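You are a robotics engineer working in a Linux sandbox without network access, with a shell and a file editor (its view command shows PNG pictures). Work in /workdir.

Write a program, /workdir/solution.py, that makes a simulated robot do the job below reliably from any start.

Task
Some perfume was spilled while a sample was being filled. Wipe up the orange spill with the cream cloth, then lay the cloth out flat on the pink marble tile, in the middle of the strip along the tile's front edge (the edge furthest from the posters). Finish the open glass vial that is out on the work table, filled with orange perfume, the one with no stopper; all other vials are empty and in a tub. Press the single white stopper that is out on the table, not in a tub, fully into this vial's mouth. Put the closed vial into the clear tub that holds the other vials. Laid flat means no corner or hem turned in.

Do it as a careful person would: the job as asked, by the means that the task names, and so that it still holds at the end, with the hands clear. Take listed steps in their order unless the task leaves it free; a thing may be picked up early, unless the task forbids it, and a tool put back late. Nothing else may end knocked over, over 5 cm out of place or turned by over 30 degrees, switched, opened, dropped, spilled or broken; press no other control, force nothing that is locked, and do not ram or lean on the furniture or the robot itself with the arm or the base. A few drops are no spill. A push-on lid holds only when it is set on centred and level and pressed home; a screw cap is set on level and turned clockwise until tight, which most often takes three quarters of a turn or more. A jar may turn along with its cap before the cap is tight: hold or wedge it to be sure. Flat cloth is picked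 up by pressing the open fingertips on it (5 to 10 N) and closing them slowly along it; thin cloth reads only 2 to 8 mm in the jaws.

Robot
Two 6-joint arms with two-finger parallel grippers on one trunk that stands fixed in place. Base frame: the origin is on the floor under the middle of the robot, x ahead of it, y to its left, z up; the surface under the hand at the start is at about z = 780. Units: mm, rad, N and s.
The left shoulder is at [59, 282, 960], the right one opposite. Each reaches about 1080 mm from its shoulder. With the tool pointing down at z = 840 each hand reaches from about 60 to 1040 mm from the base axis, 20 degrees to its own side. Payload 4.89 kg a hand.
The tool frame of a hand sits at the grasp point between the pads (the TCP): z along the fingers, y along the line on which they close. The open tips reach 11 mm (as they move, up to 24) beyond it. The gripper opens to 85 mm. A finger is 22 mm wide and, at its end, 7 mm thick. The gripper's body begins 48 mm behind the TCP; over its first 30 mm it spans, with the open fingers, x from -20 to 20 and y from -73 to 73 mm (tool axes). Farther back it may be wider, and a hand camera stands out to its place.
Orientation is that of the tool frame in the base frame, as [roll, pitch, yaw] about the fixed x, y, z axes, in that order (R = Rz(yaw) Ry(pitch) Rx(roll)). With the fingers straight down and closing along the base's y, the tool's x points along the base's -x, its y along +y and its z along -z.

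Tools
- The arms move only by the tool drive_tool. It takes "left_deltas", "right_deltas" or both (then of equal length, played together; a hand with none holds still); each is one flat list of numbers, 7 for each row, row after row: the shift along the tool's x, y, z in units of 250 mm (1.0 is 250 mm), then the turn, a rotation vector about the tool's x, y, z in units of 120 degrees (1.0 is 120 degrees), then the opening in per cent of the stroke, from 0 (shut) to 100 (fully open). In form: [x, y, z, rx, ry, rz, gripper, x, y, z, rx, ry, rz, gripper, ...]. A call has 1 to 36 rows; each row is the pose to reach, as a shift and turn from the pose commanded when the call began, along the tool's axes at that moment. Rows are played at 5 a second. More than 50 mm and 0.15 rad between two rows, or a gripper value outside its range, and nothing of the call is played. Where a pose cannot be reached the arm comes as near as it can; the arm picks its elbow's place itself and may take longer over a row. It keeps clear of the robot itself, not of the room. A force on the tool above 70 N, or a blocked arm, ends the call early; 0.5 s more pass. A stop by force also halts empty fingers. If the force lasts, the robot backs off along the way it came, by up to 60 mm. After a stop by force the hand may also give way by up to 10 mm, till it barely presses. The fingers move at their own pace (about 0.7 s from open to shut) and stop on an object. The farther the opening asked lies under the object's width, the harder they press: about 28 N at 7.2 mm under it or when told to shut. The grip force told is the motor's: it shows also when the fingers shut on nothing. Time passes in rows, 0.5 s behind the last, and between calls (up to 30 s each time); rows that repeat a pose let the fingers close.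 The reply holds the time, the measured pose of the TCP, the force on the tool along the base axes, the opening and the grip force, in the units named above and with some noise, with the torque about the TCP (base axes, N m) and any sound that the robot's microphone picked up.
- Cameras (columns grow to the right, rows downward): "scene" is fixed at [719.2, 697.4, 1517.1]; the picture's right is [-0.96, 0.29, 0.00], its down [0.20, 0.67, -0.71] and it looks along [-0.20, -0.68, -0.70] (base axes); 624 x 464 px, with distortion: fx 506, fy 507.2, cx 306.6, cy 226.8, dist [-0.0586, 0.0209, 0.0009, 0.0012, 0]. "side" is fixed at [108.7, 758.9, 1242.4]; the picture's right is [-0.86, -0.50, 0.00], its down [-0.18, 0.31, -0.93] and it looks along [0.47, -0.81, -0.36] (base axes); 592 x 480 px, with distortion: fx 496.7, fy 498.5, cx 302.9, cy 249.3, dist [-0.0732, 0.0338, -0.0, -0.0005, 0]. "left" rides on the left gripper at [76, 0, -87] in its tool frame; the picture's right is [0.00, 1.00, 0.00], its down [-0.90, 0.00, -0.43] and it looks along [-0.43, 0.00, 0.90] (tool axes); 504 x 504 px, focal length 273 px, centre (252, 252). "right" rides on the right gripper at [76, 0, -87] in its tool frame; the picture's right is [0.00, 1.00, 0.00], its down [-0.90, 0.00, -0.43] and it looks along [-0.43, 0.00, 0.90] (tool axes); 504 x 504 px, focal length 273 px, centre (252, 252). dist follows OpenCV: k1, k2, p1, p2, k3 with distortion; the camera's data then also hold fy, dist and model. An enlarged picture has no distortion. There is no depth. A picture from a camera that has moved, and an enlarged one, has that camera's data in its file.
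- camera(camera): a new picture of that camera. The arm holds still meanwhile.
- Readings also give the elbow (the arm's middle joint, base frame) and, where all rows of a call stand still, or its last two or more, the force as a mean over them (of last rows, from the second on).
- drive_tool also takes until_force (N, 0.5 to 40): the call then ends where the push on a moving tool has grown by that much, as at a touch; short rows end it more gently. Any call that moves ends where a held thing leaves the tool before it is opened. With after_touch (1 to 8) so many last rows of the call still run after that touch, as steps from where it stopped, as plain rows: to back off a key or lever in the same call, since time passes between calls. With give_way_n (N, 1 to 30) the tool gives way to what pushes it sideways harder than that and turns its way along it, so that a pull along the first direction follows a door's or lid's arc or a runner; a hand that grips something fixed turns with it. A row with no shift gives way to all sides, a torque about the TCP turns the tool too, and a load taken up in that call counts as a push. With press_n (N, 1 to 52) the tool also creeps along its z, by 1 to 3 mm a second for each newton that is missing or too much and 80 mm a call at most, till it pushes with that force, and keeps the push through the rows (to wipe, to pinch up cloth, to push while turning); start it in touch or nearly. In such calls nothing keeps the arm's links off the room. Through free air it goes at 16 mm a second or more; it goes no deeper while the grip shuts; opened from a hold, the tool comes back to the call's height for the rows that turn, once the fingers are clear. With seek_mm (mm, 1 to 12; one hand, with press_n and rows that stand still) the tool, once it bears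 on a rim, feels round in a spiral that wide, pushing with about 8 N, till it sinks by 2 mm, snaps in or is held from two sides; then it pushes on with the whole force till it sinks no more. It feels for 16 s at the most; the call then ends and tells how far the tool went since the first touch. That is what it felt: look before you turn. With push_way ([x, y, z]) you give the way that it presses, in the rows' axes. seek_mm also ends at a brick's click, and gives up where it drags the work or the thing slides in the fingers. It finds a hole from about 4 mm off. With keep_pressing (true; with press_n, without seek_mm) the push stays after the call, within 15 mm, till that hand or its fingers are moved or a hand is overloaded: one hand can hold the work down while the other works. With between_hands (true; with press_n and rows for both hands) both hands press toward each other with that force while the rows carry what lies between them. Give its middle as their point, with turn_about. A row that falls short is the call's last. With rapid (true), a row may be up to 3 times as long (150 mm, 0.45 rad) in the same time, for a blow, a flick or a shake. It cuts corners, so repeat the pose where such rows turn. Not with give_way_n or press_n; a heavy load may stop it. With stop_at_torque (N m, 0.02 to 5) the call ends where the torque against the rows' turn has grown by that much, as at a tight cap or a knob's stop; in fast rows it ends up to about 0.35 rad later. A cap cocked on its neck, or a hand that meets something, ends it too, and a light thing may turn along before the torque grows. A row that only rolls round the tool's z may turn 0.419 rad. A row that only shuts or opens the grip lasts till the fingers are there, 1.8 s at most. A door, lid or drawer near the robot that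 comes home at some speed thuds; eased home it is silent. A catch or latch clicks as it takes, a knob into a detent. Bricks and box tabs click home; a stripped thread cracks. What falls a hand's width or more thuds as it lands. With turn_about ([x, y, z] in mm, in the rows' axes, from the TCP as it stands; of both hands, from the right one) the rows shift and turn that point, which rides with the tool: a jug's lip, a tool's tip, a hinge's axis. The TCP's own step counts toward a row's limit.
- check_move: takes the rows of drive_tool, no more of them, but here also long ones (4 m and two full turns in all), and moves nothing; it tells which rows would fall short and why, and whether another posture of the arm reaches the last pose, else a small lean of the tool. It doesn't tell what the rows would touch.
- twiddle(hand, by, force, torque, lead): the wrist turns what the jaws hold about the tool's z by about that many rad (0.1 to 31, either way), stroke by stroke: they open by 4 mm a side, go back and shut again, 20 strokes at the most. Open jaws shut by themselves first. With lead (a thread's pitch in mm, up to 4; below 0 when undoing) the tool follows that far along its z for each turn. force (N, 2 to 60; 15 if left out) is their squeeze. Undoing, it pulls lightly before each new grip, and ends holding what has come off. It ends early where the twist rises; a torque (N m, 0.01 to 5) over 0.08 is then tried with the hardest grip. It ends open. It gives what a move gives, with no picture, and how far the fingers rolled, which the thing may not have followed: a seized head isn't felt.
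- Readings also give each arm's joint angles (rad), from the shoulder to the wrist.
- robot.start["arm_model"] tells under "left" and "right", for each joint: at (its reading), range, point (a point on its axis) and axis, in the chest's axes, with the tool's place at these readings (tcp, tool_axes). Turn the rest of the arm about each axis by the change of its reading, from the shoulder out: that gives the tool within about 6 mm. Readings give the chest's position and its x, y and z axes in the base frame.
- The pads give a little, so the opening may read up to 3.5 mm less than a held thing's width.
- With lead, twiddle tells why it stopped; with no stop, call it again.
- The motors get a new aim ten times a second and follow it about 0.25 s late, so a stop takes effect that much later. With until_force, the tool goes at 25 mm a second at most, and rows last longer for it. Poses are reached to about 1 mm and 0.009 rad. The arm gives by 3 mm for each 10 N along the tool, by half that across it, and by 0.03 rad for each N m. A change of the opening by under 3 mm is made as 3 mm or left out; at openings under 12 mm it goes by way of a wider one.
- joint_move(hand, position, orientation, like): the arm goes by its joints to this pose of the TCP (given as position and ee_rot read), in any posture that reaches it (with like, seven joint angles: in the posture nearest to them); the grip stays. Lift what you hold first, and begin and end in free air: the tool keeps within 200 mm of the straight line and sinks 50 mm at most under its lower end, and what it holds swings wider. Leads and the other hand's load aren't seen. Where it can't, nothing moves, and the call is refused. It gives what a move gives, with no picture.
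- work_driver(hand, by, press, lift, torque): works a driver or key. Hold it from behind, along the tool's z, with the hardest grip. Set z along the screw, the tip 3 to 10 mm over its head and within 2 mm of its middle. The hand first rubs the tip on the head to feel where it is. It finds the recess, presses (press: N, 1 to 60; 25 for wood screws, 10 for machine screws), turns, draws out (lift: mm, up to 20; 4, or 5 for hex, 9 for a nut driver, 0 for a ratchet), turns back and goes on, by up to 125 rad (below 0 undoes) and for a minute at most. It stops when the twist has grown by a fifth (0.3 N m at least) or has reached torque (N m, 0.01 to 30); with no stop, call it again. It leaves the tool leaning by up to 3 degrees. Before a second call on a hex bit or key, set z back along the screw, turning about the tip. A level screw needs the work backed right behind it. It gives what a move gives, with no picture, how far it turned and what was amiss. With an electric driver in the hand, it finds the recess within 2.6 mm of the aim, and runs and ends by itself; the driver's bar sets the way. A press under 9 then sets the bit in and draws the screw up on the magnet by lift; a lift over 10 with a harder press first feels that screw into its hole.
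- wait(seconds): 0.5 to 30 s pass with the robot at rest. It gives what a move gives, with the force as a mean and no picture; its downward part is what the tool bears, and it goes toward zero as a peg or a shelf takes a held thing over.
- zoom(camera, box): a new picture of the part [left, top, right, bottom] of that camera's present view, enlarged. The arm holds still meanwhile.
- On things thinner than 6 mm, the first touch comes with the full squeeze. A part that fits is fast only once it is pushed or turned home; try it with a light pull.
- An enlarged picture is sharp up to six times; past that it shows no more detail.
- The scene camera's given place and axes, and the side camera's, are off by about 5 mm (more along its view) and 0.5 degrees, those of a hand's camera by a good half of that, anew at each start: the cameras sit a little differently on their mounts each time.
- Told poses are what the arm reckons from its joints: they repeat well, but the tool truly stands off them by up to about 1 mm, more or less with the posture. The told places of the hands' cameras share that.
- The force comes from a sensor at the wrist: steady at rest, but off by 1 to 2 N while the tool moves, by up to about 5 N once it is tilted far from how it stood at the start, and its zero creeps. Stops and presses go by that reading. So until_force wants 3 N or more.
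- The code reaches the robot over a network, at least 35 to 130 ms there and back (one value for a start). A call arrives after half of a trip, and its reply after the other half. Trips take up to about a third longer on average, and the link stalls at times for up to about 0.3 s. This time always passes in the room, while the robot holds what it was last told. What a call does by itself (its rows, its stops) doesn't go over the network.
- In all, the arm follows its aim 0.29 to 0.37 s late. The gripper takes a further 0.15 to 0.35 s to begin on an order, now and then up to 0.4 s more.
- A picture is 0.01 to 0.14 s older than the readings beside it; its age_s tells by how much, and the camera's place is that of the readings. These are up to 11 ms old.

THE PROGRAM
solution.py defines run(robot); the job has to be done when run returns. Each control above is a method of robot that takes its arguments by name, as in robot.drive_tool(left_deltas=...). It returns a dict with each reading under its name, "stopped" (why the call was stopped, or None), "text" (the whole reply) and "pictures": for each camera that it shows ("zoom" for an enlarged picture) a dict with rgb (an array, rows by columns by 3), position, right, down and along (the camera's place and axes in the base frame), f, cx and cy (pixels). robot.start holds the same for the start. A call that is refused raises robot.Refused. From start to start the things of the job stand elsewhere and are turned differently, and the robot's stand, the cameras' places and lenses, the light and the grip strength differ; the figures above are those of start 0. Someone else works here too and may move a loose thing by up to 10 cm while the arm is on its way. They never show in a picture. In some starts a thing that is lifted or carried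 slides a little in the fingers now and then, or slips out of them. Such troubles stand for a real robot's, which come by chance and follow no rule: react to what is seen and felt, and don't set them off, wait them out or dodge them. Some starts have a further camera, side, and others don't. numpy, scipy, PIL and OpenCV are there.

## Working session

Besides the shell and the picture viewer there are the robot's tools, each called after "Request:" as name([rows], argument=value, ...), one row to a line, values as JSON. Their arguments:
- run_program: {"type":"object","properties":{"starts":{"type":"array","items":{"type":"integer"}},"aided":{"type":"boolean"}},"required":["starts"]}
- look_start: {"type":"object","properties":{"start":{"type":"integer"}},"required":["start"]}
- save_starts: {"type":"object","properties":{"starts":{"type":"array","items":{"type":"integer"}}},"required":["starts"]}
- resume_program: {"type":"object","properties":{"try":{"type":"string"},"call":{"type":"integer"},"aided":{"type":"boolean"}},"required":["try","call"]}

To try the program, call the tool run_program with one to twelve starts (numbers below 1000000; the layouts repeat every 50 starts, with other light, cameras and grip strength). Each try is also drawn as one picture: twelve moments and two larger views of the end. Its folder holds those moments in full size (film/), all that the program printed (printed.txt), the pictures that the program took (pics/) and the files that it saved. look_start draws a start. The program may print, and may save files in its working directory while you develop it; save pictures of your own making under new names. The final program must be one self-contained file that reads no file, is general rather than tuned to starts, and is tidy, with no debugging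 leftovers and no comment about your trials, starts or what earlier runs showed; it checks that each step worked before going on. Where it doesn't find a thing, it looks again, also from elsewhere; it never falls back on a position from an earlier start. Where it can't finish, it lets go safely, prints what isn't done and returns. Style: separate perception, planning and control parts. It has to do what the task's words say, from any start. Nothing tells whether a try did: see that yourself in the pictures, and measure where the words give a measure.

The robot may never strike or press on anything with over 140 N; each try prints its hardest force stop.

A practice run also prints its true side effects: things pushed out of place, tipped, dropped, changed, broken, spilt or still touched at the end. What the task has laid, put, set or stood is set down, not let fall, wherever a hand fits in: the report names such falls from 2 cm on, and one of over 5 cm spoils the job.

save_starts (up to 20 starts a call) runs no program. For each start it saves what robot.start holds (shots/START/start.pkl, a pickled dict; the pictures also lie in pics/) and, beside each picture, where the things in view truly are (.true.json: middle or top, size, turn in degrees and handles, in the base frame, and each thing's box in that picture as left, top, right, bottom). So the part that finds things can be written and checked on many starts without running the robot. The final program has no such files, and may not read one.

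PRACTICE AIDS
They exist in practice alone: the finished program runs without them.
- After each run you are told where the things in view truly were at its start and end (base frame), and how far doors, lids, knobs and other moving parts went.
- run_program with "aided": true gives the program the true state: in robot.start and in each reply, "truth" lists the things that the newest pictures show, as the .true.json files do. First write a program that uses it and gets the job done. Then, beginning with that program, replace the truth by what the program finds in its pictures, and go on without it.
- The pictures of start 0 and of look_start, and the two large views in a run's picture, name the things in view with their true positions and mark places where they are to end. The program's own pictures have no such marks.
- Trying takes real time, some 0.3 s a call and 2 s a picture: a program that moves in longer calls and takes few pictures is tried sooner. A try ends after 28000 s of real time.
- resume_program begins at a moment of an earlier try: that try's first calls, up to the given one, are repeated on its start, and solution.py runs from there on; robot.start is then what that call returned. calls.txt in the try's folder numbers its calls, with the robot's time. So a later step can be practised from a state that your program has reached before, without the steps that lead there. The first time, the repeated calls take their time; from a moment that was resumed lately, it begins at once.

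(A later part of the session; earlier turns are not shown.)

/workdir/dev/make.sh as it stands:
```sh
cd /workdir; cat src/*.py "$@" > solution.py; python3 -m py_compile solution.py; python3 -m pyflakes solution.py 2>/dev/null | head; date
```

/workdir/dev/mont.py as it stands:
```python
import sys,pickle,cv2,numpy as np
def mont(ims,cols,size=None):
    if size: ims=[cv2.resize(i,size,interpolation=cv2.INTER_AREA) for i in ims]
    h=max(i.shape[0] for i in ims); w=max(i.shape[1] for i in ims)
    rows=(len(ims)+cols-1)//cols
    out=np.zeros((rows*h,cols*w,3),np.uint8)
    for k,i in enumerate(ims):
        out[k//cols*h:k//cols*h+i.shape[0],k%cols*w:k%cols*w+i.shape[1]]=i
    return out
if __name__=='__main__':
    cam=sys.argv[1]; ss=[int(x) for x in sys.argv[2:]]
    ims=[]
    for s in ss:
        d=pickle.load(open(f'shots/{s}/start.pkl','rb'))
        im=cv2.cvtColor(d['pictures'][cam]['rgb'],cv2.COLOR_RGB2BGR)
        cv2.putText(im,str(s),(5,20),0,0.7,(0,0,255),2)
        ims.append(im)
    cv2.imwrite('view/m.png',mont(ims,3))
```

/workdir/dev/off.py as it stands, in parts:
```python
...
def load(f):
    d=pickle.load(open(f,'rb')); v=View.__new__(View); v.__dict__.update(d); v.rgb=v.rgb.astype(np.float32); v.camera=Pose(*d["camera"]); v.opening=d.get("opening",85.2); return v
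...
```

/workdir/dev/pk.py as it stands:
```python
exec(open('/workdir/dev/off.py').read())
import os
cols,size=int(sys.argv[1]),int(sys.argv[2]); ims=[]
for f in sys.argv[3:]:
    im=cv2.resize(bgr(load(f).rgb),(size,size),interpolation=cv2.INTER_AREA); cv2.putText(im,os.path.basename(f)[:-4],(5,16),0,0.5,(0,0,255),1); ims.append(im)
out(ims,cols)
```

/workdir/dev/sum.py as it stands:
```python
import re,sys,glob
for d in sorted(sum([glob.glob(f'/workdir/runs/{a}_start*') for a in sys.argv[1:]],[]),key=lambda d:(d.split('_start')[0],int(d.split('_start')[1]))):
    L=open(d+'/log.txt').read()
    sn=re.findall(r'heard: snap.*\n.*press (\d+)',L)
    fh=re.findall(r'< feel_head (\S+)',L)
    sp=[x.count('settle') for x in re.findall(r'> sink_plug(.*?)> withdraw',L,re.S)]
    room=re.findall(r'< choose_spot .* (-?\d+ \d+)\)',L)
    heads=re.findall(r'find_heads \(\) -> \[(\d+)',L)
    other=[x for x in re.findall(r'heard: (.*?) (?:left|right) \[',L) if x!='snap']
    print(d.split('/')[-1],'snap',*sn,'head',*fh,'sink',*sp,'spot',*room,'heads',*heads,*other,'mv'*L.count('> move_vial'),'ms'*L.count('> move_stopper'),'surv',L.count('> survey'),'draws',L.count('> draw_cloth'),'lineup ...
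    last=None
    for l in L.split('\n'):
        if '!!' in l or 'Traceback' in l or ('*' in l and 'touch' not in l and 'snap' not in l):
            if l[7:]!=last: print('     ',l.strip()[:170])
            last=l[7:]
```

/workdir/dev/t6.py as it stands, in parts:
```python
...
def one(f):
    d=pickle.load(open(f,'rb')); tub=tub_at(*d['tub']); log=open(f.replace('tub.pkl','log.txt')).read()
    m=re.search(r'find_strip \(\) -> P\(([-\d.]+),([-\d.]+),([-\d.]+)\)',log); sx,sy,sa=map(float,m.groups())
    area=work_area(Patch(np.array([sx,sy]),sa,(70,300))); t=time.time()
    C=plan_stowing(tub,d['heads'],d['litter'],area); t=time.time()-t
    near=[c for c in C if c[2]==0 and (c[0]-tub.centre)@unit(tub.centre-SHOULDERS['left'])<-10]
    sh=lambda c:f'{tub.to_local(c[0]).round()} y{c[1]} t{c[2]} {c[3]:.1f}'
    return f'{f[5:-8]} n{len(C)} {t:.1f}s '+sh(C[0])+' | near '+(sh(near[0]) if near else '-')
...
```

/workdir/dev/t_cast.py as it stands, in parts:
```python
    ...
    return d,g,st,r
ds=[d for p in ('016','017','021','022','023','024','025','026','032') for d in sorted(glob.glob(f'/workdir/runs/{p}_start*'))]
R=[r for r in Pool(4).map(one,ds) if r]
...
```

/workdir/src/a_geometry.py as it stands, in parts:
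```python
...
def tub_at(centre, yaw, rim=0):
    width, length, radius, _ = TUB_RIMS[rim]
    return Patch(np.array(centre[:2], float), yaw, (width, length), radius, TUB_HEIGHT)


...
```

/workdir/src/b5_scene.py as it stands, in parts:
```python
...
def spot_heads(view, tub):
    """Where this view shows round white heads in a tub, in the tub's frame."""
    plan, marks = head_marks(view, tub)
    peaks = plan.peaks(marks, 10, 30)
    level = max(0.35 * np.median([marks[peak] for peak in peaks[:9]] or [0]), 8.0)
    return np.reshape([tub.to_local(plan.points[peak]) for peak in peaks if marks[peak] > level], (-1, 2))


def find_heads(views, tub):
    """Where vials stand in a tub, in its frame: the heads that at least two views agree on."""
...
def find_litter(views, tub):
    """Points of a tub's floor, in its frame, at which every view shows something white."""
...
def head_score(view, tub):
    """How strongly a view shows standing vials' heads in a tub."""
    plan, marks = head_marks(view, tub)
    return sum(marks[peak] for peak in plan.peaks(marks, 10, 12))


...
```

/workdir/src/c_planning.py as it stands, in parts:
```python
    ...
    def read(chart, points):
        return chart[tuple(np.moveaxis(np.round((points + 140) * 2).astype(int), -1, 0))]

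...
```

```bash
cd /workdir && python3 dev/sum.py 036 | cut -c1-200; for r in 032 033; do echo $r; grep "merge_stoppers\|grasp stopper\|line_up\|left the tool" runs/${r}_start543/log.txt | cut -c1-150; done; grep -c "left the tool" runs/0[123]*/log.txt | grep -v ":0" | tr '\n' ' '; grep -h "left the tool" runs/0[123]*/log.txt | cut -c1-150; sed -n '118,140p' runs/032_start543/calls.txt
```

```text
036_start85 snap 18 head 0.56 sink 1 spot 0 0 heads 6 18 mvmv  surv 2 draws 2 lineups 1 ['43.82']
      58.7 !! INJECT vial placed at (290, 320)
      82.2 !! INJECT fresh start
      205.1 !! free_yaw the hand has no room round the vial
036_start104 snap 18 head 0.76 sink 1 spot 35 0 heads 18   surv 2 draws 2 lineups 1 ['40.81']
      62.5 !! INJECT vial placed at (285, 225)
      88.6 !! INJECT fresh start
036_start495 snap 18 head 0.66 sink 1 spot -30 0 heads 18   surv 2 draws 2 lineups 1 ['40.66']
      59.8 !! INJECT vial placed at (260, 130)
      87.0 !! INJECT fresh start
036_start1043 snap 18 head 0.66 sink 1 spot 75 0 heads 18   surv 1 draws 2 lineups 1 ['27.88']
032
 165.4     grasp stopper 10.80 20.10 T([ 533.7 -107.2  805.4])
 166.7 > line_up
 175.6     merge_stoppers () -> S([299.15 117.48 866.26],[ 0.01  0.02 -1.  ])
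 175.6 > line_up
 186.0     merge_stoppers () -> S([298.37 116.91 865.71],[ 0.01  0.03 -1.  ])
 202.8     * stopped in row 24 (right hand): the held thing left the tool heard: thud right [451.4 -34.4 900.7] [ 2.4  0.9 -0.8] w 4.80
 313.0     grasp stopper 10.80 21.60 T([ 442.5 -129.   804.1])
 340.6     grasp stopper 10.80 20.40 T([ 463.3 -148.   805.4])
 341.9 > line_up
 350.7     merge_stoppers () -> S([437.92 116.1  864.34],[-0.    0.01 -1.  ])
 352.4     merge_stoppers () -> S([437.67 116.87 865.45],[-0.  0. -1.])
 352.4 < line_up S([-6.67  0.04 20.94],[ 0.65 -0.    0.76])
033
 164.7     grasp stopper 10.80 20.70 T([ 533.8 -106.5  805.5])
 165.9 > line_up
 174.9     merge_stoppers () -> S([297.84 114.88 868.37],[-0.03 -0.   -1.  ])
 174.9 > line_up
 181.1 > line_up
 188.4     merge_stoppers () -> S([298.85 116.55 868.06],[-0.02 -0.02 -1.  ])
 277.9     grasp stopper 10.80 19.80 T([ 534.9 -106.7  805.5])
 279.2 > line_up
 286.8     merge_stoppers () -> S([438.34 116.43 867.73],[-0.03  0.05 -1.  ])
 288.5     merge_stoppers () -> S([439.25 117.37 865.15],[ 0. -0. -1.])
 288.5 < line_up S([-7.07  0.04 19.66],[0.64 0.04 0.77])
runs/024_start5003/log.txt:1 runs/032_start543/log.txt:1 runs/033_start293/log.txt:1 runs/033_start750/log.txt:1  110.3     * stopped in row 3 (right hand): the held thing left the tool  right [718.1 -51.  826.9] [-0.2 -0.8 -0.1] w 59.60
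 202.8     * stopped in row 24 (right hand): the held thing left the tool heard: thud right [451.4 -34.4 900.7] [ 2.4  0.9 -0.8] w 4.80
 205.7     * stopped in row 3 (right hand): the held thing left the tool  right [668.9  -0.4 826.1] [ 0.6 -0.2 -0.4] w 60.00
 198.4     * stopped in row 3 (right hand): the held thing left the tool  right [668.3  50.  825.6] [ 0.6  0.  -0.7] w 58.40
118 159.6 s drive_tool
119 160.6 s drive_tool
120 162.7 s drive_tool
121 165.4 s drive_tool
122 166.7 s drive_tool
123 171.7 s drive_tool
124 171.8 s check_move
125 175.6 s drive_tool
126 175.7 s zoom
127 175.8 s zoom
128 179.6 s drive_tool
129 181.8 s drive_tool
130 181.9 s check_move
131 186.0 s drive_tool
132 186.0 s zoom
133 186.1 s zoom
134 190.2 s drive_tool
135 202.8 s drive_tool
136 210.8 s drive_tool
137 216.5 s drive_tool
138 218.5 s drive_tool
139 220.8 s drive_tool
140 225.2 s drive_tool
```

```bash
cd /workdir && sed -n '/> stow_vial/,/choose_spot/p' runs/036_start85/log.txt | cut -c1-150; sed -n '/^def bright_lines/,$p' src/b5_scene.py | sed -n '/def head_map\|def spot_heads\|def head_score/,$p'; grep -h "find_heads" runs/0[23]*/log.txt | awk '{print $NF}' | sort | uniq -c
```

```text
 286.5 > stow_vial
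 296.5     refine_tub (V53) -> (P(801.7,-175.4,104.9) 0.53)
 299.4     refine_tub (V54) -> (P(799.3,-172.3,105.3) 0.51)
 303.6     refine_tub (V55) -> (P(801.8,-176.1,105.2) 0.44)
 303.6     find_heads () -> [6]
 311.2     refine_tub (V56) -> (P(742.0,259.5,36.7) 0.90)
 314.1     refine_tub (V57) -> (P(741.9,259.7,36.8) 0.89)
 318.3     refine_tub (V58) -> (P(741.6,259.8,36.7) 0.86)
 318.3     find_heads () -> [18]
 322.2     refine_lying_stopper (V59) -> (S([297.13 340.21 786.48],[ 0.98  0.14 -0.15]) 0.00)
 322.2     refine_vial (V59) -> ([290.83 319.03] 0.38)
 322.2     is_open (V59) -> False
 322.2 > choose_spot
def spot_heads(view, tub):
    """Where this view shows round white heads in a tub, in the tub's frame."""
    plan, marks = head_marks(view, tub)
    peaks = plan.peaks(marks, 10, 30)
    level = max(0.35 * np.median([marks[peak] for peak in peaks[:9]] or [0]), 8.0)
    return np.reshape([tub.to_local(plan.points[peak]) for peak in peaks if marks[peak] > level], (-1, 2))


def find_heads(views, tub):
    """Where vials stand in a tub, in its frame: the heads that at least two views agree on."""
    heads, sightings = [], np.vstack([spot_heads(view, tub) for view in views])
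    while len(sightings):
        same = np.linalg.norm(sightings - sightings[0], axis=1) < 3.5
        if same.sum() >= 2:
            heads.append(sightings[same].mean(axis=0))
        sightings = sightings[~same]
    return np.reshape(heads, (-1, 2))


def find_litter(views, tub):
    """Points of a tub's floor, in its frame, at which every view shows something white."""
    floor = np.moveaxis(np.mgrid[-50:50:0.5, -76:76:0.5], 0, -1)
    points = tub.to_world(floor, TUB_FLOOR_HEIGHT + 2.5)
    disc = cv2.getStructuringElement(cv2.MORPH_ELLIPSE, (33, 33))
    relief = []
    for view in views:
        white = cv2.GaussianBlur(np.float32(sample(whiteness(view.rgb), view.project(points))), (0, 0), 1.0)
        relief.append(cv2.dilate(cv2.morphologyEx(white, cv2.MORPH_TOPHAT, disc), np.ones((4, 4))))
    return floor[::2, ::2][np.min(relief, axis=0)[::2, ::2] > 22]


def cloth_sides(cloth, count=24, inset=0.0):
    """For each side of the cloth: points along it, and its outward direction."""
    sides = []
    for index in range(4):
        outward, along = (cloth.frame.axes @ heading(90 * index + turn) for turn in (0, 90))
        reach, length = cloth.half[index % 2], cloth.half[1 - index % 2] - inset
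        middle = at_height(cloth.centre, 2.0) + reach * outward
        sides.append((middle + np.linspace(-length, length, count)[:, None] * along, outward))
    return sides


def spot_cloths(views, area, count):
    """Likely places of the flat cloth in an area, the likeliest first."""
    plan = Plan.of(views, area, 2.0, height=2.0)
    smooth = plan.smooth(plan.rgb, 2.5)
    slopes = np.gradient(np.dstack([smooth[..., 1], 2 * pinkness(smooth)]), axis=(0, 1))
    cream = np.float32((smooth[..., 1] > 1.025 * smooth[..., 2]) & (pinkness(smooth) < 10) & plan.seen)
    grid = np.moveaxis(np.mgrid[-0.9:0.9:40j, -0.9:0.9:40j], 0, -1).reshape(-1, 2)

    def support(yaw):
        cloth, sides = cloth_at((0, 0), yaw), []
        for points, outward in cloth_sides(cloth, 60):
            step = np.linalg.norm(outward[0] * slopes[0] + outward[1] * slopes[1], axis=-1) * plan.seen
            sides.append(cv2.filter2D(np.float32(step / (step + 4)), -1, line_stencil(points, plan.step)))
        filled = cv2.filter2D(cream, -1, line_stencil(cloth.to_world(grid * cloth.half), plan.step))
        return (np.min(sides, axis=0) + np.mean(sides, axis=0)) / 2 * (0.3 + 0.7 * filled)

    best, yaws = best_turn((yaw, support(yaw)) for yaw in range(0, 180, 4))
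    best *= area.gap(plan.points) < -40
    return [cloth_at(plan.points[peak], yaws[peak]) for peak in plan.peaks(best, 30, count)]


def strongest_path(strength, stiffness):
    """For each row, the column on the path down the rows that gathers most strength and bends little."""
    columns = np.arange(strength.shape[1])
    cost = stiffness * (columns[:, None] - columns) ** 2
    total, choices = strength[0], []
    for row in strength[1:]:
        choices.append(np.argmax(total - cost, axis=1))
        total = row + np.max(total - cost, axis=1)
    path = [np.argmax(total)]
    for choice in reversed(choices):
        path.append(choice[path[-1]])
    return np.array(path[::-1])


def trace_side(view, smooth, points, outward, span):
    """For each point along a side of the cloth: how far out its edge lies, and how strong that edge is."""
    offsets = np.arange(-span, span + 0.1, 0.5)
    band = points[:, None] + offsets[:, None] * outward
    step = sample(smooth, view.project(band - outward)) - sample(smooth, view.project(band + outward))
    size = np.linalg.norm(step, axis=-1) * np.where(step.sum(axis=-1) > 0, 1.0, 0.5)
    strength = size / (size + 40) * view.shows(band)
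    path = strongest_path(strength - 0.1 * (offsets / span) ** 2, 0.008)
    return offsets[path], strength[np.arange(len(path)), path]


def trace_cloth(view, guess):
    """The cloth fitted to a close picture, the support for its weakest side, and how far any part is turned in."""
    cloth = guess
    smooth = cv2.GaussianBlur(view.rgb, (0, 0), max(0.6, 0.5 * view.scale_at(at_height(guess.centre, 0))))
    for span in (20, 14, 14):
        levers, offsets, supports = [], [], []
        for points, outward in cloth_sides(cloth, 30, inset=3.0):
            points = points[view.shows(points + 5 * outward) & view.shows(points - 5 * outward)]
            if len(points) >= 6:
                offset, strength = trace_side(view, smooth, points, outward, span)
                turn = np.radians(np.cross(points - at_height(cloth.centre, 0), outward)[:, 2])
                levers.append(np.c_[np.tile(outward[:2], (len(points), 1)), turn])
                offsets.append(offset)
                supports.append(strength.mean())
        if len(supports) < 2:
            return guess, 0.0, 0.0
        levers, offsets = np.vstack(levers), np.concatenate(offsets)
        fit = least_squares(lambda change: np.r_[levers @ change - offsets, 0.1 * change], np.zeros(3),
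                            loss="soft_l1", f_scale=2.0)
        cloth = cloth_at(cloth.centre + fit.x[:2], cloth.yaw + fit.x[2])
    return cloth, float(min(supports)), float(fit.fun[:-3].max())


def head_score(view, tub):
    """How strongly a view shows standing vials' heads in a tub."""
    plan, marks = head_marks(view, tub)
    return sum(marks[peak] for peak in plan.peaks(marks, 10, 12))


def distinct(sightings, place_of, spacing):
    """From (thing, score) pairs: the things, the best first, without those that repeat a better one."""
    things = []
    for thing, _ in sorted(sightings, key=lambda sighting: -sighting[1]):
        if all(distance(place_of(thing), place_of(other)) > spacing for other in things):
            things.append(thing)
    return things


      1 -3.58]
      1 -49.79]
    141 [18]
      2 [19]
      1 [6]
```

```bash
cd /workdir && sed -n '/^def head_marks/,/^def spot_heads/p' src/b5_scene.py; cat > dev/t_tubs.py <<'E'
exec(open('/workdir/dev/off.py').read())
import re
from multiprocessing import Pool
d='/workdir/runs/036_start85'
for ns,t in (((53,54,55),tub_at((801.7,-175.4),104.9)),((56,57,58),tub_at((742,259.5),36.7))):
    vs=[load(f'{d}/v{n:03d}.pkl') for n in ns]
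    print(len(find_heads(vs,t)),[len(spot_heads(v,t)) for v in vs],len(find_litter(vs,t)),[round(head_score(v,t)) for v in vs])
def one(d):
    L=open(d+'/log.txt').read()
    m=re.search(r'find_tubs \(\) -> \((.*)\)',L)
    if not m: return None
    tubs=[tub_at((float(a),float(b)),float(c)) for a,b,c in re.findall(r'P\(([-\d.]+),([-\d.]+),([-\d.]+)\)',m.group(1))]
    vs=[load(f) for f in sorted(glob.glob(d+'/v*.pkl'))[:20]]
    sv=[v for v in vs if v.rgb.shape[0]==504 and abs(v.focal-272.8)<3 and v.camera.origin[2]>1100][:6]
    tubs.sort(key=lambda t:-t.centre[1])
    sc=[max(head_score(v,t) for v in sv) for t in tubs]
    lit=None
    m=re.findall(r'refine_tub \(V(\d+)\) -> \(P\(([-\d.]+),([-\d.]+),([-\d.]+)\) ([\d.]+)\)',L[L.index('> stow_vial'):L.index('find_heads')] if '> stow_vial' in L and 'find_heads' in L else '')
    if len(m)>=2:
        m=m[-3:]; b=max(m,key=lambda x:float(x[4])); t=tub_at((float(b[1]),float(b[2])),float(b[3]))
        vs=[load(f'{d}/v{int(x[0]):03d}.pkl') for x in m]; lit=len(find_litter(vs,t))
    return d[-16:],sc,lit
ds=[d for p in ('021','022','023','024','025','026','032','033','035','036') for d in sorted(glob.glob(f'/workdir/runs/{p}_start*'))]
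R=[r for r in Pool(2).map(one,ds) if r]
print('single',[r[0] for r in R if len(r[1])!=2])
S=np.array([r[1] for r in R if len(r[1])==2]); print(np.percentile(S,[0,5,50,95,100],axis=0).T,np.percentile(S[:,0]/S[:,1],[0,2,5,20,50]))
print('litter',np.percentile([r[2] for r in R if r[2] is not None],[0,5,50,95,99,100]))
E
python3 dev/t_tubs.py; python3 dev/pk.py 3 420 runs/036_start85/v05[3-8].pkl
```

```text
def head_marks(view, tub):
    """A map of a tub at the level of its vials' heads, and how much each place looks like a round white head."""
    plan = Plan.around(view, tub.centre, 95, 0.5, TUB_FLOOR_HEIGHT + CLOSED_HEIGHT - 1)
    x, y = (np.indices((41, 41)) - 20) * plan.step
    radius, angle = np.hypot(x, y), np.degrees(np.arctan2(y, x))
    white = whiteness(plan.rgb)

    def mean_over(middle, inner, outer):
        part = (np.abs(wrap(angle - middle)) < 30) & (radius > inner) & (radius < outer)
        return cv2.filter2D(white, -1, np.float32(part / part.sum()))

    steps = np.sort([mean_over(middle, 3.8, 5.4) - mean_over(middle, 6.6, 8.4) for middle in range(0, 360, 45)], axis=0)
    return plan, steps[1:6].mean(axis=0) * (plan.seen & (tub.gap(plan.points) < -12))


def spot_heads(view, tub):
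6 [30, 30, 30] 8963 [578, 469, 490]
18 [18, 18, 18] 389 [717, 555, 575]
single []
[[384.24 462.76 608.48 771.12 851.24]
 [306.4  344.13 434.47 531.1  571.01]] [0.86 0.94 1.02 1.21 1.37]
litter [ 221.    320.3   476.    901.4  9208.22 9268.  ]
```

View /workdir/view/m.jpg

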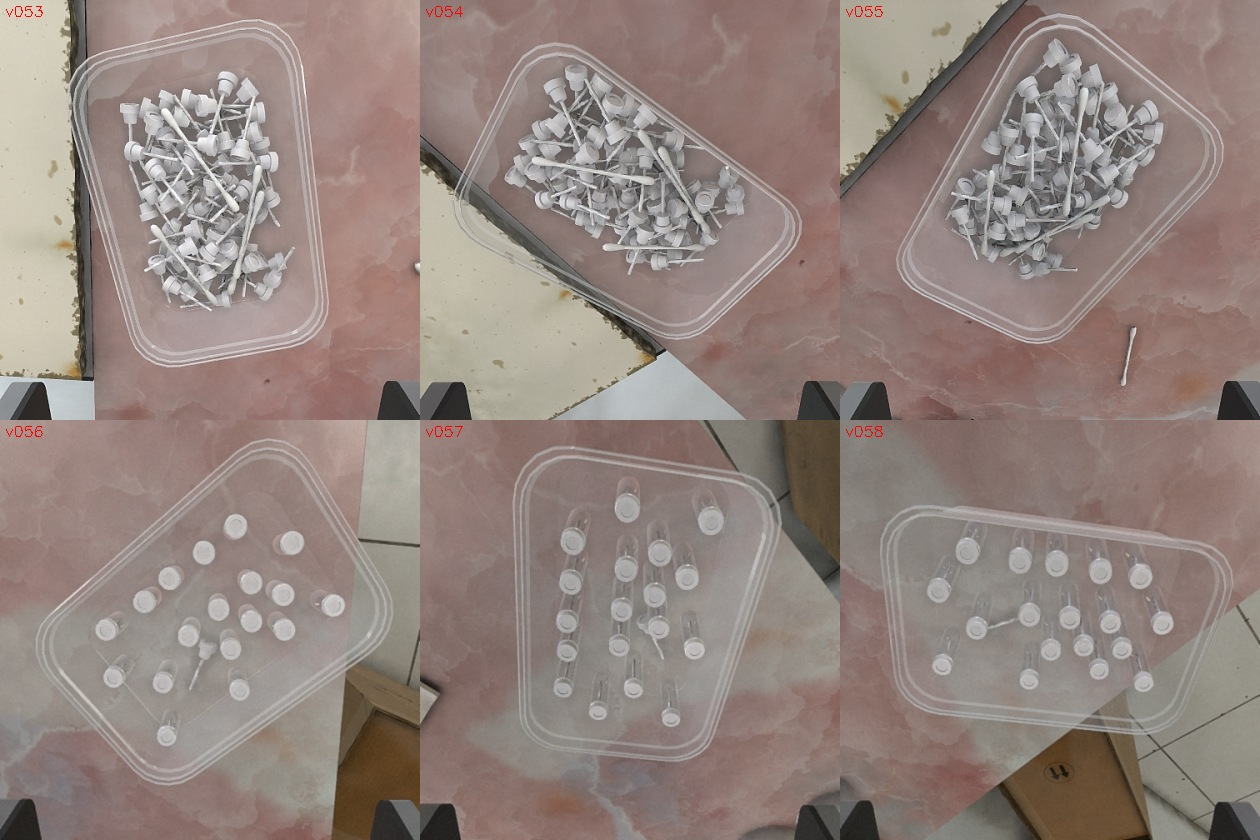

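```bash
cd /workdir; bash dev/make.sh; awk 'length>120' solution.py; diff dev/solution_027.py solution.py | grep '^[<>]'; cp solution.py dev/solution_037.py; md5sum solution.py; ls runs | sed 's/.*_start//' | sort -n | uniq | tr '\n' ' '
```

```text
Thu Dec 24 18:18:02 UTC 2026
< NEAREST_WORK = 290.0
> TILE_WIDTH = 600.0
< STOCK_SETBACK = 340.0
> # From the middle of the strip to the table's front edge, and to the stock at its back.
> WORK_DEPTHS = (-400.0, 340.0)
<     return np.clip(np.median(pixels[:, 1:2] / pixels, axis=0), 0.88, 1.12)
>     return np.clip(np.median(pixels[:, 1:2] / pixels, axis=0), 0.8, 1.25)
<     pink = (plan.smooth(pinkness(plan.rgb), 1.5) > 14) & plan.seen
>     pink = (plan.smooth(pinkness(plan.rgb), 1.5) > 12) & plan.seen
<     if sample(np.float32(plan.seen), plan.to_pixels(beyond)).min() < 1:
>     if sample(np.float32(plan.seen), plan.to_pixels(beyond)).min() < 1 or abs(ends[1] - ends[0] - TILE_WIDTH) > 25:
> LOW_REACH = 785.0
> NEAREST_PARKING = 430.0
<     near, far = strip.to_local([NEAREST_WORK, strip.centre[1]])[0], STOCK_SETBACK
>     near, far = WORK_DEPTHS
<     """Places, the nearest first, that leave the wanted room to each group of patches and can be reached low down.
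>     """Places, the nearest first, that leave the wanted room to each group of patches and that both hands can reach.
<     good = (area.gap(grid) < -50) & (grid[:, 0] > min(thing.centre[0], 450)) & (local[:, 0] < area.half[0] - 240)
>     good = (area.gap(grid) < -50) & (grid[:, 0] > NEAREST_PARKING) & (local[:, 0] < area.half[0] - 240)
>     for shoulder in SHOULDERS.values():
>         good &= np.linalg.norm(grid - shoulder, axis=1) < LOW_REACH
<         self.touch(self.pose.origin[2] - level + 1)
>         if self.holding:
>             self.touch(self.pose.origin[2] - level + 1)
>         self.balance = np.ones(3)
>     @property
>     def lying(self):
>         """The stopper, for as long as it lies on the table."""
>         return [self.stopper.patch] if self.vial_state == "open" else []
> 
<             self.strip = find_strip(Plan(self.views, (NEAREST_WORK, -600), (1100, 600), 1.5))
>             self.strip = find_strip(Plan(self.views, (290, -600), (1100, 600), 1.5))
<     def look_at(self, hand, target, span, reach, tilts, turn=0.0):
<         """A close picture of what lies within `reach` of the target, from the first tilt that the arm can take."""
<         for tilt in tilts:
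>     def look_at(self, hand, target, span, reach, tilts, turns=(0, 55, -55)):
>         """A close picture of what lies within `reach` of the target, from the first stance that the arm can take."""
>         for turn, tilt in product(turns, tilts):
<             view = self.look_at(self.arms.nearer(guess), at_height(guess, 18), 250, 40, (10, 25, -5))
>             view = self.look_at(self.arms.nearer(guess), at_height(guess, 18), 250, 40, (10, 25, -38))
<                 view = self.look_at(hand, target, 260, 118, tilts, turn)
>                 view = self.look_at(hand, target, 260, 118, tilts, [turn])
<         others = self.scene.tubs + ([self.scene.stopper.patch] if self.scene.vial_state == "open" else [])
>         others = self.scene.tubs + self.scene.lying
<         room = room + [(scene.tubs, 80), ([scene.stopper.patch], 100), ([scene.cloth], 40)]
<         spots = parking_spots(vial_at(scene.vial), room, scene.tubs + [scene.stopper.patch], scene.cloth, scene.area)
>         room = room + [(scene.tubs, 80), (scene.lying, 100), ([scene.cloth], 40)]
>         spots = parking_spots(vial_at(scene.vial), room, scene.tubs + scene.lying, scene.cloth, scene.area)
>     def shift_vial(self):
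>         """Stands the vial somewhere else, where the hands have other ways to it."""
>         self.move_vial([([vial_at(self.scene.vial)], 40)])
> 
>             self.arms.park(left)
<             self.move_vial([([vial_at(self.scene.vial)], 40)])
>             self.shift_vial()
>         if not left.reaches(watch):
>             return None
>         self.arms.let_go()
>         self.shift_vial()
<         grip_yaw = self.free_yaw(hand, lambda turn: [vial_grip(scene.vial, attitude(turn, tilt))],
<                                  outward_yaw(hand.name, scene.vial))
>         try:
>             grip_yaw = self.free_yaw(hand, lambda turn: [vial_grip(scene.vial, attitude(turn, tilt))],
>                                      outward_yaw(hand.name, scene.vial))
>         except JobError:
>             self.shift_vial()
>             raise
760670fc3e2d37c07b0fc4c52bd8ea13  solution.py
0 1 2 3 4 5 6 7 8 9 10 11 12 13 14 15 16 17 18 19 20 21 25 29 30 31 32 33 34 35 36 37 40 41 42 43 44 45 46 47 48 49 52 85 103 104 124 137 150 154 155 166 180 205 242 257 293 308 314 337 360 377 411 441 462 495 513 543 564 571 585 638 668 689 732 736 750 769 822 873 1000 1001 1006 1021 1039 1043 1054 1087 1311 2022 2038 3009 3023 4024 5003 6016 7002 7004 8005 8007 9010 9011 10021 11022 12023 13038 20162 31213 42264 53315 55025 64367 66026 75418 86469 97520 108574 219625 330676 441727 777027 888028 
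```

Request:
run_program(starts=[512343,23440,134541,245642,356744,467845,578946,689047,790148,801249,912354,123485])

```text
start 512343: the program ran to its end; ended at 282 s after 195 calls; force stops 0; side effects: none; picture: runs/037_start512343/film.png
truly, at the start (base frame, mm): cleaning cloth middle [754.0, 15.0, 784.0], its own corners [[701.0, 91.0, 785.0], [673.0, -26.0, 783.0], [806.0, -60.0, 784.0], [833.0, 54.0, 786.0]], 98% lying open; pink tile front edge top [630.0, 0.0, 780.0], turned -90.0 degrees; glass vial middle [299.0, 116.0, 798.0], turned 158.0 degrees; vial tub top [690.0, 188.0, 782.0], turned -69.0 degrees; vial stopper middle [632.0, 205.0, 804.0], turned 133.0 degrees; vial stopper middle [658.0, 214.0, 804.0], turned 59.0 degrees; vial stopper middle [676.0, 221.0, 804.0], turned -15.0 degrees; vial stopper middle [626.0, 178.0, 804.0], turned -153.0 degrees; vial stopper middle [698.0, 228.0, 804.0], turned -163.0 degrees; vial stopper middle [676.0, 188.0, 804.0], turned 22.0 degrees; glass vial middle [632.0, 205.0, 800.0], turned 133.0 degrees; vial stopper middle [653.0, 166.0, 804.0], turned 96.0 degrees; vial stopper middle [697.0, 197.0, 804.0], turned -126.0 degrees; glass vial middle [658.0, 214.0, 800.0], turned 59.0 degrees; vial stopper middle [718.0, 236.0, 804.0], turned 86.0 degrees; glass vial middle [676.0, 221.0, 800.0], turned -15.0 degrees
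truly, at the end (base frame, mm): cleaning cloth middle [627.0, -1.0, 783.0], its own corners [[556.0, 61.0, 784.0], [559.0, -61.0, 783.0], [696.0, -61.0, 784.0], [693.0, 59.0, 787.0]], 100% lying open; pink tile front edge top [630.0, 0.0, 780.0], turned -90.0 degrees; glass vial middle [648.0, 149.0, 800.0], turned -93.0 degrees; vial tub top [690.0, 188.0, 782.0], turned -69.0 degrees

start 23440: the program ran to its end; ended at 271 s after 171 calls; force stops 0; side effects: none; picture: runs/037_start23440/film.png
truly, at the start (base frame, mm): cleaning cloth middle [804.0, -35.0, 784.0], its own corners [[751.0, 41.0, 785.0], [723.0, -76.0, 783.0], [856.0, -110.0, 784.0], [883.0, 4.0, 786.0]], 98% lying open; pink tile front edge top [680.0, -50.0, 780.0], turned -90.0 degrees; glass vial middle [782.0, 195.0, 798.0], turned 132.0 degrees; vial tub top [892.0, 153.0, 782.0], turned 23.0 degrees; vial stopper middle [843.0, 178.0, 804.0], turned 178.0 degrees; vial stopper middle [858.0, 206.0, 804.0], turned 67.0 degrees; vial stopper middle [851.0, 159.0, 804.0], turned -71.0 degrees; vial stopper middle [560.0, -149.0, 783.0], turned 54.0 degrees; glass vial middle [843.0, 178.0, 800.0], turned 178.0 degrees; vial stopper middle [873.0, 180.0, 804.0], turned -145.0 degrees; glass vial middle [858.0, 206.0, 800.0], turned 67.0 degrees; vial stopper middle [883.0, 196.0, 804.0], turned 104.0 degrees; vial stopper middle [859.0, 137.0, 804.0], turned 77.0 degrees; vial stopper middle [896.0, 222.0, 804.0], turned 30.0 degrees; glass vial middle [851.0, 159.0, 800.0], turned -71.0 degrees; vial stopper middle [882.0, 159.0, 804.0], turned -34.0 degrees
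truly, at the end (base frame, mm): cleaning cloth middle [677.0, -50.0, 782.0], its own corners [[605.0, 12.0, 785.0], [609.0, -111.0, 783.0], [746.0, -110.0, 784.0], [742.0, 10.0, 787.0]], 100% lying open; pink tile front edge top [680.0, -50.0, 780.0], turned -90.0 degrees; glass vial middle [933.0, 113.0, 800.0], turned 125.0 degrees; vial tub top [892.0, 153.0, 782.0], turned 23.0 degrees

start 134541: the program ran to its end; ended at 292 s after 185 calls; force stops 0; side effects: none; picture: runs/037_start134541/film.png
truly, at the start (base frame, mm): cleaning cloth middle [854.0, 65.0, 784.0], its own corners [[801.0, 141.0, 785.0], [773.0, 24.0, 783.0], [906.0, -10.0, 784.0], [933.0, 104.0, 786.0]], 98% lying open; pink tile front edge top [730.0, 50.0, 780.0], turned -90.0 degrees; glass vial middle [449.0, 158.0, 798.0], turned -6.0 degrees; vial tub top [875.0, 262.0, 782.0], turned 128.0 degrees; vial stopper middle [807.0, 248.0, 804.0], turned 135.0 degrees; vial stopper middle [834.0, 262.0, 804.0], turned -114.0 degrees; vial stopper middle [858.0, 298.0, 804.0], turned 145.0 degrees; glass vial middle [807.0, 248.0, 800.0], turned 135.0 degrees; vial stopper middle [610.0, -49.0, 783.0], turned 54.0 degrees; vial stopper middle [836.0, 242.0, 804.0], turned -151.0 degrees; vial stopper middle [853.0, 257.0, 804.0], turned -3.0 degrees; glass vial middle [834.0, 262.0, 800.0], turned -114.0 degrees; vial stopper middle [864.0, 273.0, 804.0], turned 108.0 degrees; vial stopper middle [832.0, 216.0, 804.0], turned 172.0 degrees; glass vial middle [858.0, 298.0, 800.0], turned 145.0 degrees; vial stopper middle [853.0, 236.0, 804.0], turned -40.0 degrees
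truly, at the end (base frame, mm): cleaning cloth middle [728.0, 51.0, 782.0], its own corners [[656.0, 114.0, 784.0], [660.0, -9.0, 783.0], [797.0, -9.0, 784.0], [794.0, 111.0, 787.0]], 100% lying open; pink tile front edge top [730.0, 50.0, 780.0], turned -90.0 degrees; glass vial middle [904.0, 311.0, 800.0], turned -78.0 degrees; vial tub top [875.0, 262.0, 782.0], turned 128.0 degrees

start 245642: the program ran to its end; ended at 257 s after 163 calls; force stops 0; side effects: none; picture: runs/037_start245642/film.png
truly, at the start (base frame, mm): cleaning cloth middle [754.0, 15.0, 784.0], its own corners [[701.0, 91.0, 785.0], [673.0, -26.0, 783.0], [806.0, -60.0, 784.0], [833.0, 54.0, 786.0]], 98% lying open; pink tile front edge top [630.0, 0.0, 780.0], turned -90.0 degrees; glass vial middle [642.0, 246.0, 798.0], turned 159.0 degrees; vial tub top [845.0, 214.0, 782.0], turned 96.0 degrees; vial stopper middle [510.0, -99.0, 783.0], turned 54.0 degrees; vial stopper middle [780.0, 239.0, 804.0], turned 103.0 degrees; vial stopper middle [784.0, 198.0, 804.0], turned 140.0 degrees; glass vial middle [780.0, 239.0, 800.0], turned 103.0 degrees; vial stopper middle [744.0, -221.0, 794.0], turned -130.0 degrees; vial stopper middle [801.0, 219.0, 804.0], turned 177.0 degrees; vial stopper middle [810.0, 236.0, 804.0], turned -146.0 degrees; vial stopper middle [745.0, -214.0, 785.0], turned -127.0 degrees; vial stopper middle [744.0, -216.0, 789.0], turned -145.0 degrees; vial stopper middle [750.0, -212.0, 788.0], turned -173.0 degrees; vial stopper middle [745.0, -225.0, 788.0], turned -4.0 degrees; vial stopper middle [765.0, -239.0, 798.0], turned -152.0 degrees
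truly, at the end (base frame, mm): cleaning cloth middle [628.0, 0.0, 782.0], its own corners [[556.0, 63.0, 785.0], [559.0, -60.0, 783.0], [697.0, -60.0, 784.0], [694.0, 60.0, 787.0]], 100% lying open; pink tile front edge top [630.0, 0.0, 780.0], turned -90.0 degrees; glass vial middle [896.0, 239.0, 800.0], turned -138.0 degrees; vial tub top [845.0, 214.0, 782.0], turned 96.0 degrees

start 356744: the program ran to its end; ended at 267 s after 172 calls; force stops 0; side effects: none; picture: runs/037_start356744/film.png
truly, at the start (base frame, mm): cleaning cloth middle [804.0, 65.0, 784.0], its own corners [[751.0, 141.0, 785.0], [723.0, 24.0, 783.0], [856.0, -10.0, 784.0], [883.0, 104.0, 786.0]], 98% lying open; pink tile front edge top [680.0, 50.0, 780.0], turned -90.0 degrees; glass vial middle [563.0, 224.0, 798.0], turned -3.0 degrees; vial tub top [857.0, 258.0, 782.0], turned 33.0 degrees; vial stopper middle [560.0, -49.0, 783.0], turned 54.0 degrees; vial stopper middle [794.0, -171.0, 794.0], turned -130.0 degrees; vial stopper middle [795.0, -164.0, 785.0], turned -127.0 degrees; vial stopper middle [794.0, -166.0, 789.0], turned -145.0 degrees; vial stopper middle [795.0, -175.0, 788.0], turned -4.0 degrees; vial stopper middle [800.0, -162.0, 788.0], turned -173.0 degrees; vial stopper middle [804.0, 275.0, 804.0], turned -172.0 degrees; vial stopper middle [806.0, -206.0, 788.0], turned -111.0 degrees; vial stopper middle [815.0, -189.0, 798.0], turned -152.0 degrees; vial stopper middle [813.0, -162.0, 788.0], turned -118.0 degrees; vial stopper middle [805.0, -181.0, 787.0], turned -123.0 degrees; vial stopper middle [805.0, -154.0, 794.0], turned -103.0 degrees
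truly, at the end (base frame, mm): cleaning cloth middle [677.0, 49.0, 782.0], its own corners [[604.0, 111.0, 785.0], [610.0, -11.0, 783.0], [747.0, -11.0, 784.0], [742.0, 110.0, 787.0]], 100% lying open; pink tile front edge top [680.0, 50.0, 780.0], turned -90.0 degrees; glass vial middle [903.0, 226.0, 800.0], turned -1.0 degrees; vial tub top [857.0, 258.0, 782.0], turned 33.0 degrees

start 467845: the program ran to its end; ended at 272 s after 178 calls; force stops 0; side effects: none; picture: runs/037_start467845/film.png
truly, at the start (base frame, mm): cleaning cloth middle [754.0, -35.0, 784.0], its own corners [[701.0, 41.0, 785.0], [673.0, -76.0, 783.0], [806.0, -110.0, 784.0], [833.0, 4.0, 786.0]], 98% lying open; pink tile front edge top [630.0, -50.0, 780.0], turned -90.0 degrees; glass vial middle [407.0, 151.0, 798.0], turned -173.0 degrees; vial tub top [641.0, 164.0, 782.0], turned 7.0 degrees; vial stopper middle [630.0, 196.0, 804.0], turned -161.0 degrees; vial stopper middle [645.0, 208.0, 804.0], turned 88.0 degrees; vial stopper middle [649.0, 185.0, 804.0], turned -124.0 degrees; vial stopper middle [633.0, 173.0, 804.0], turned -50.0 degrees; vial stopper middle [624.0, 224.0, 804.0], turned 51.0 degrees; vial stopper middle [662.0, 199.0, 804.0], turned 125.0 degrees; vial stopper middle [601.0, 203.0, 804.0], turned 162.0 degrees; vial stopper middle [604.0, 181.0, 804.0], turned -87.0 degrees; vial stopper middle [656.0, 167.0, 804.0], turned -13.0 degrees; vial stopper middle [665.0, 229.0, 804.0], turned 14.0 degrees; vial stopper middle [637.0, 150.0, 804.0], turned 98.0 degrees; vial stopper middle [605.0, 158.0, 804.0], turned 61.0 degrees
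truly, at the end (base frame, mm): cleaning cloth middle [629.0, -52.0, 782.0], its own corners [[557.0, 10.0, 785.0], [560.0, -112.0, 783.0], [698.0, -113.0, 784.0], [695.0, 8.0, 787.0]], 100% lying open; pink tile front edge top [630.0, -50.0, 780.0], turned -90.0 degrees; glass vial middle [668.0, 114.0, 800.0], turned 176.0 degrees; vial tub top [641.0, 164.0, 782.0], turned 7.0 degrees

start 578946: the program ran to its end; ended at 312 s after 202 calls; force stops 0; side effects: none; picture: runs/037_start578946/film.png
truly, at the start (base frame, mm): cleaning cloth middle [854.0, 15.0, 784.0], its own corners [[801.0, 91.0, 785.0], [773.0, -26.0, 783.0], [906.0, -60.0, 784.0], [933.0, 54.0, 786.0]], 98% lying open; pink tile front edge top [730.0, 0.0, 780.0], turned -90.0 degrees; glass vial middle [420.0, 95.0, 798.0], turned -50.0 degrees; vial tub top [929.0, 196.0, 782.0], turned 121.0 degrees; vial stopper middle [610.0, -99.0, 783.0], turned 54.0 degrees
truly, at the end (base frame, mm): cleaning cloth middle [728.0, 0.0, 782.0], its own corners [[657.0, 63.0, 785.0], [659.0, -60.0, 783.0], [796.0, -62.0, 784.0], [795.0, 59.0, 787.0]], 100% lying open; pink tile front edge top [730.0, 0.0, 780.0], turned -90.0 degrees; glass vial middle [952.0, 212.0, 800.0], turned 33.0 degrees; vial tub top [929.0, 196.0, 782.0], turned 121.0 degrees

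start 689047: the program ran to its end; ended at 314 s after 194 calls; force stops 0; side effects: none; picture: runs/037_start689047/film.png
truly, at the start (base frame, mm): cleaning cloth middle [804.0, 15.0, 784.0], its own corners [[751.0, 91.0, 785.0], [723.0, -26.0, 783.0], [856.0, -60.0, 784.0], [883.0, 54.0, 786.0]], 98% lying open; pink tile front edge top [680.0, 0.0, 780.0], turned -90.0 degrees; glass vial middle [566.0, -6.0, 798.0], turned 58.0 degrees; vial tub top [875.0, 234.0, 782.0], turned -85.0 degrees; vial stopper middle [560.0, -99.0, 783.0], turned 54.0 degrees; vial stopper middle [811.0, 242.0, 804.0], turned -169.0 degrees; vial stopper middle [825.0, 266.0, 804.0], turned 117.0 degrees; vial stopper middle [794.0, -221.0, 794.0], turned -130.0 degrees; vial stopper middle [794.0, -216.0, 789.0], turned -145.0 degrees; glass vial middle [811.0, 242.0, 800.0], turned -169.0 degrees; glass vial middle [825.0, 266.0, 800.0], turned 117.0 degrees; vial stopper middle [795.0, -214.0, 785.0], turned -127.0 degrees; vial stopper middle [795.0, -225.0, 788.0], turned -4.0 degrees; vial stopper middle [806.0, -256.0, 788.0], turned -111.0 degrees; vial stopper middle [816.0, 194.0, 804.0], turned 154.0 degrees; vial stopper middle [834.0, 223.0, 804.0], turned 80.0 degrees
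truly, at the end (base frame, mm): cleaning cloth middle [677.0, 0.0, 782.0], its own corners [[607.0, 63.0, 784.0], [609.0, -60.0, 783.0], [746.0, -61.0, 784.0], [744.0, 59.0, 787.0]], 100% lying open; pink tile front edge top [680.0, 0.0, 780.0], turned -90.0 degrees; glass vial middle [825.0, 208.0, 800.0], turned 137.0 degrees; vial tub top [875.0, 234.0, 782.0], turned -85.0 degrees

start 790148: the program ran to its end; ended at 336 s after 201 calls; force stops 0; side effects: none; picture: runs/037_start790148/film.png
truly, at the start (base frame, mm): cleaning cloth middle [804.0, 15.0, 784.0], its own corners [[751.0, 91.0, 785.0], [723.0, -26.0, 783.0], [856.0, -60.0, 784.0], [883.0, 54.0, 786.0]], 98% lying open; pink tile front edge top [680.0, 0.0, 780.0], turned -90.0 degrees; glass vial middle [677.0, -34.0, 798.0], turned 112.0 degrees; vial tub top [841.0, 224.0, 782.0], turned 51.0 degrees; vial stopper middle [794.0, -216.0, 789.0], turned -145.0 degrees; vial stopper middle [794.0, -221.0, 794.0], turned -130.0 degrees; vial stopper middle [818.0, -262.0, 789.0], turned -92.0 degrees; vial stopper middle [806.0, -256.0, 788.0], turned -111.0 degrees; vial stopper middle [815.0, -239.0, 798.0], turned -152.0 degrees; vial stopper middle [795.0, -225.0, 788.0], turned -4.0 degrees; vial stopper middle [803.0, -250.0, 785.0], turned -36.0 degrees; vial stopper middle [815.0, -273.0, 785.0], turned -85.0 degrees; vial stopper middle [805.0, -231.0, 787.0], turned -123.0 degrees; vial stopper middle [795.0, -214.0, 785.0], turned -127.0 degrees; cotton bud middle [825.0, -229.0, 802.0], turned -138.0 degrees; vial stopper middle [822.0, -243.0, 797.0], turned -16.0 degrees
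truly, at the end (base frame, mm): cleaning cloth middle [678.0, 1.0, 782.0], its own corners [[607.0, 64.0, 785.0], [609.0, -59.0, 783.0], [746.0, -60.0, 784.0], [744.0, 60.0, 787.0]], 100% lying open; pink tile front edge top [680.0, 0.0, 780.0], turned -90.0 degrees; glass vial middle [895.0, 206.0, 800.0], turned 174.0 degrees; vial tub top [841.0, 224.0, 782.0], turned 51.0 degrees

start 801249: the program ran to its end; ended at 287 s after 186 calls; force stops 0; side effects: none; picture: runs/037_start801249/film.png
truly, at the start (base frame, mm): cleaning cloth middle [854.0, 15.0, 784.0], its own corners [[801.0, 91.0, 785.0], [773.0, -26.0, 783.0], [906.0, -60.0, 784.0], [933.0, 54.0, 786.0]], 98% lying open; pink tile front edge top [730.0, 0.0, 780.0], turned -90.0 degrees; glass vial middle [526.0, -75.0, 798.0], turned -31.0 degrees; vial tub top [775.0, 210.0, 782.0], turned -79.0 degrees; vial stopper middle [610.0, -99.0, 783.0], turned 54.0 degrees; vial stopper middle [711.0, 211.0, 804.0], turned -163.0 degrees; vial stopper middle [721.0, 236.0, 804.0], turned 123.0 degrees; vial stopper middle [748.0, 240.0, 804.0], turned 49.0 degrees; glass vial middle [711.0, 211.0, 800.0], turned -163.0 degrees; vial stopper middle [735.0, 195.0, 804.0], turned 86.0 degrees; glass vial middle [721.0, 236.0, 800.0], turned 123.0 degrees; vial stopper middle [721.0, 164.0, 804.0], turned 161.0 degrees; vial stopper middle [844.0, -221.0, 794.0], turned -130.0 degrees; vial stopper middle [766.0, 245.0, 804.0], turned -25.0 degrees; vial stopper middle [761.0, 213.0, 804.0], turned 12.0 degrees; vial stopper middle [844.0, -216.0, 789.0], turned -145.0 degrees
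truly, at the end (base frame, mm): cleaning cloth middle [727.0, -1.0, 782.0], its own corners [[656.0, 62.0, 785.0], [659.0, -61.0, 783.0], [796.0, -61.0, 784.0], [793.0, 59.0, 787.0]], 100% lying open; pink tile front edge top [730.0, 0.0, 780.0], turned -90.0 degrees; glass vial middle [727.0, 177.0, 800.0], turned 75.0 degrees; vial tub top [775.0, 210.0, 782.0], turned -79.0 degrees

start 912354: the program ran to its end; ended at 281 s after 172 calls; force stops 0; side effects: none; picture: runs/037_start912354/film.png
truly, at the start (base frame, mm): cleaning cloth middle [754.0, 65.0, 784.0], its own corners [[701.0, 141.0, 785.0], [673.0, 24.0, 783.0], [806.0, -10.0, 784.0], [833.0, 104.0, 786.0]], 98% lying open; pink tile front edge top [630.0, 50.0, 780.0], turned -90.0 degrees; glass vial middle [332.0, 69.0, 798.0], turned -36.0 degrees; vial tub top [754.0, 270.0, 782.0], turned -110.0 degrees; vial stopper middle [510.0, -49.0, 783.0], turned 54.0 degrees; vial stopper middle [699.0, 304.0, 804.0], turned 166.0 degrees; vial stopper middle [722.0, 321.0, 804.0], turned 92.0 degrees; vial stopper middle [684.0, 259.0, 804.0], turned 129.0 degrees; vial stopper middle [712.0, 278.0, 804.0], turned 55.0 degrees; glass vial middle [699.0, 304.0, 800.0], turned 166.0 degrees; glass vial middle [722.0, 321.0, 800.0], turned 92.0 degrees; vial stopper middle [747.0, 310.0, 804.0], turned 18.0 degrees; glass vial middle [684.0, 259.0, 800.0], turned 129.0 degrees; glass vial middle [712.0, 278.0, 800.0], turned 55.0 degrees; vial stopper middle [744.0, 279.0, 804.0], turned -19.0 degrees; vial stopper middle [765.0, 304.0, 804.0], turned -56.0 degrees
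truly, at the end (base frame, mm): cleaning cloth middle [627.0, 50.0, 782.0], its own corners [[557.0, 113.0, 784.0], [559.0, -10.0, 783.0], [696.0, -11.0, 784.0], [694.0, 109.0, 787.0]], 100% lying open; pink tile front edge top [630.0, 50.0, 780.0], turned -90.0 degrees; glass vial middle [698.0, 268.0, 800.0], turned 37.0 degrees; vial tub top [754.0, 270.0, 782.0], turned -110.0 degrees

start 123485: the program ran to its end; ended at 288 s after 190 calls; force stops 0; side effects: none; picture: runs/037_start123485/film.png
truly, at the start (base frame, mm): cleaning cloth middle [754.0, 65.0, 784.0], its own corners [[701.0, 141.0, 785.0], [673.0, 24.0, 783.0], [806.0, -10.0, 784.0], [833.0, 104.0, 786.0]], 98% lying open; pink tile front edge top [630.0, 50.0, 780.0], turned -90.0 degrees; glass vial middle [337.0, 105.0, 798.0], turned 126.0 degrees; vial tub top [742.0, 260.0, 782.0], turned 37.0 degrees; vial stopper middle [697.0, 304.0, 804.0], turned 81.0 degrees; vial stopper middle [730.0, 328.0, 804.0], turned 44.0 degrees; vial stopper middle [723.0, 300.0, 804.0], turned 118.0 degrees; vial stopper middle [688.0, 273.0, 804.0], turned -168.0 degrees; vial stopper middle [717.0, 282.0, 804.0], turned -131.0 degrees; vial stopper middle [743.0, 301.0, 804.0], turned 155.0 degrees; glass vial middle [697.0, 304.0, 800.0], turned 81.0 degrees; glass vial middle [730.0, 328.0, 800.0], turned 44.0 degrees; vial stopper middle [738.0, 283.0, 804.0], turned -94.0 degrees; vial stopper middle [701.0, 256.0, 804.0], turned -57.0 degrees; glass vial middle [723.0, 300.0, 800.0], turned 118.0 degrees; vial stopper middle [731.0, 264.0, 804.0], turned -20.0 degrees
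truly, at the end (base frame, mm): cleaning cloth middle [626.0, 51.0, 782.0], its own corners [[554.0, 113.0, 784.0], [557.0, -10.0, 783.0], [695.0, -10.0, 784.0], [692.0, 110.0, 787.0]], 100% lying open; pink tile front edge top [630.0, 50.0, 780.0], turned -90.0 degrees; glass vial middle [790.0, 231.0, 800.0], turned 158.0 degrees; vial tub top [742.0, 260.0, 782.0], turned 37.0 degrees
```

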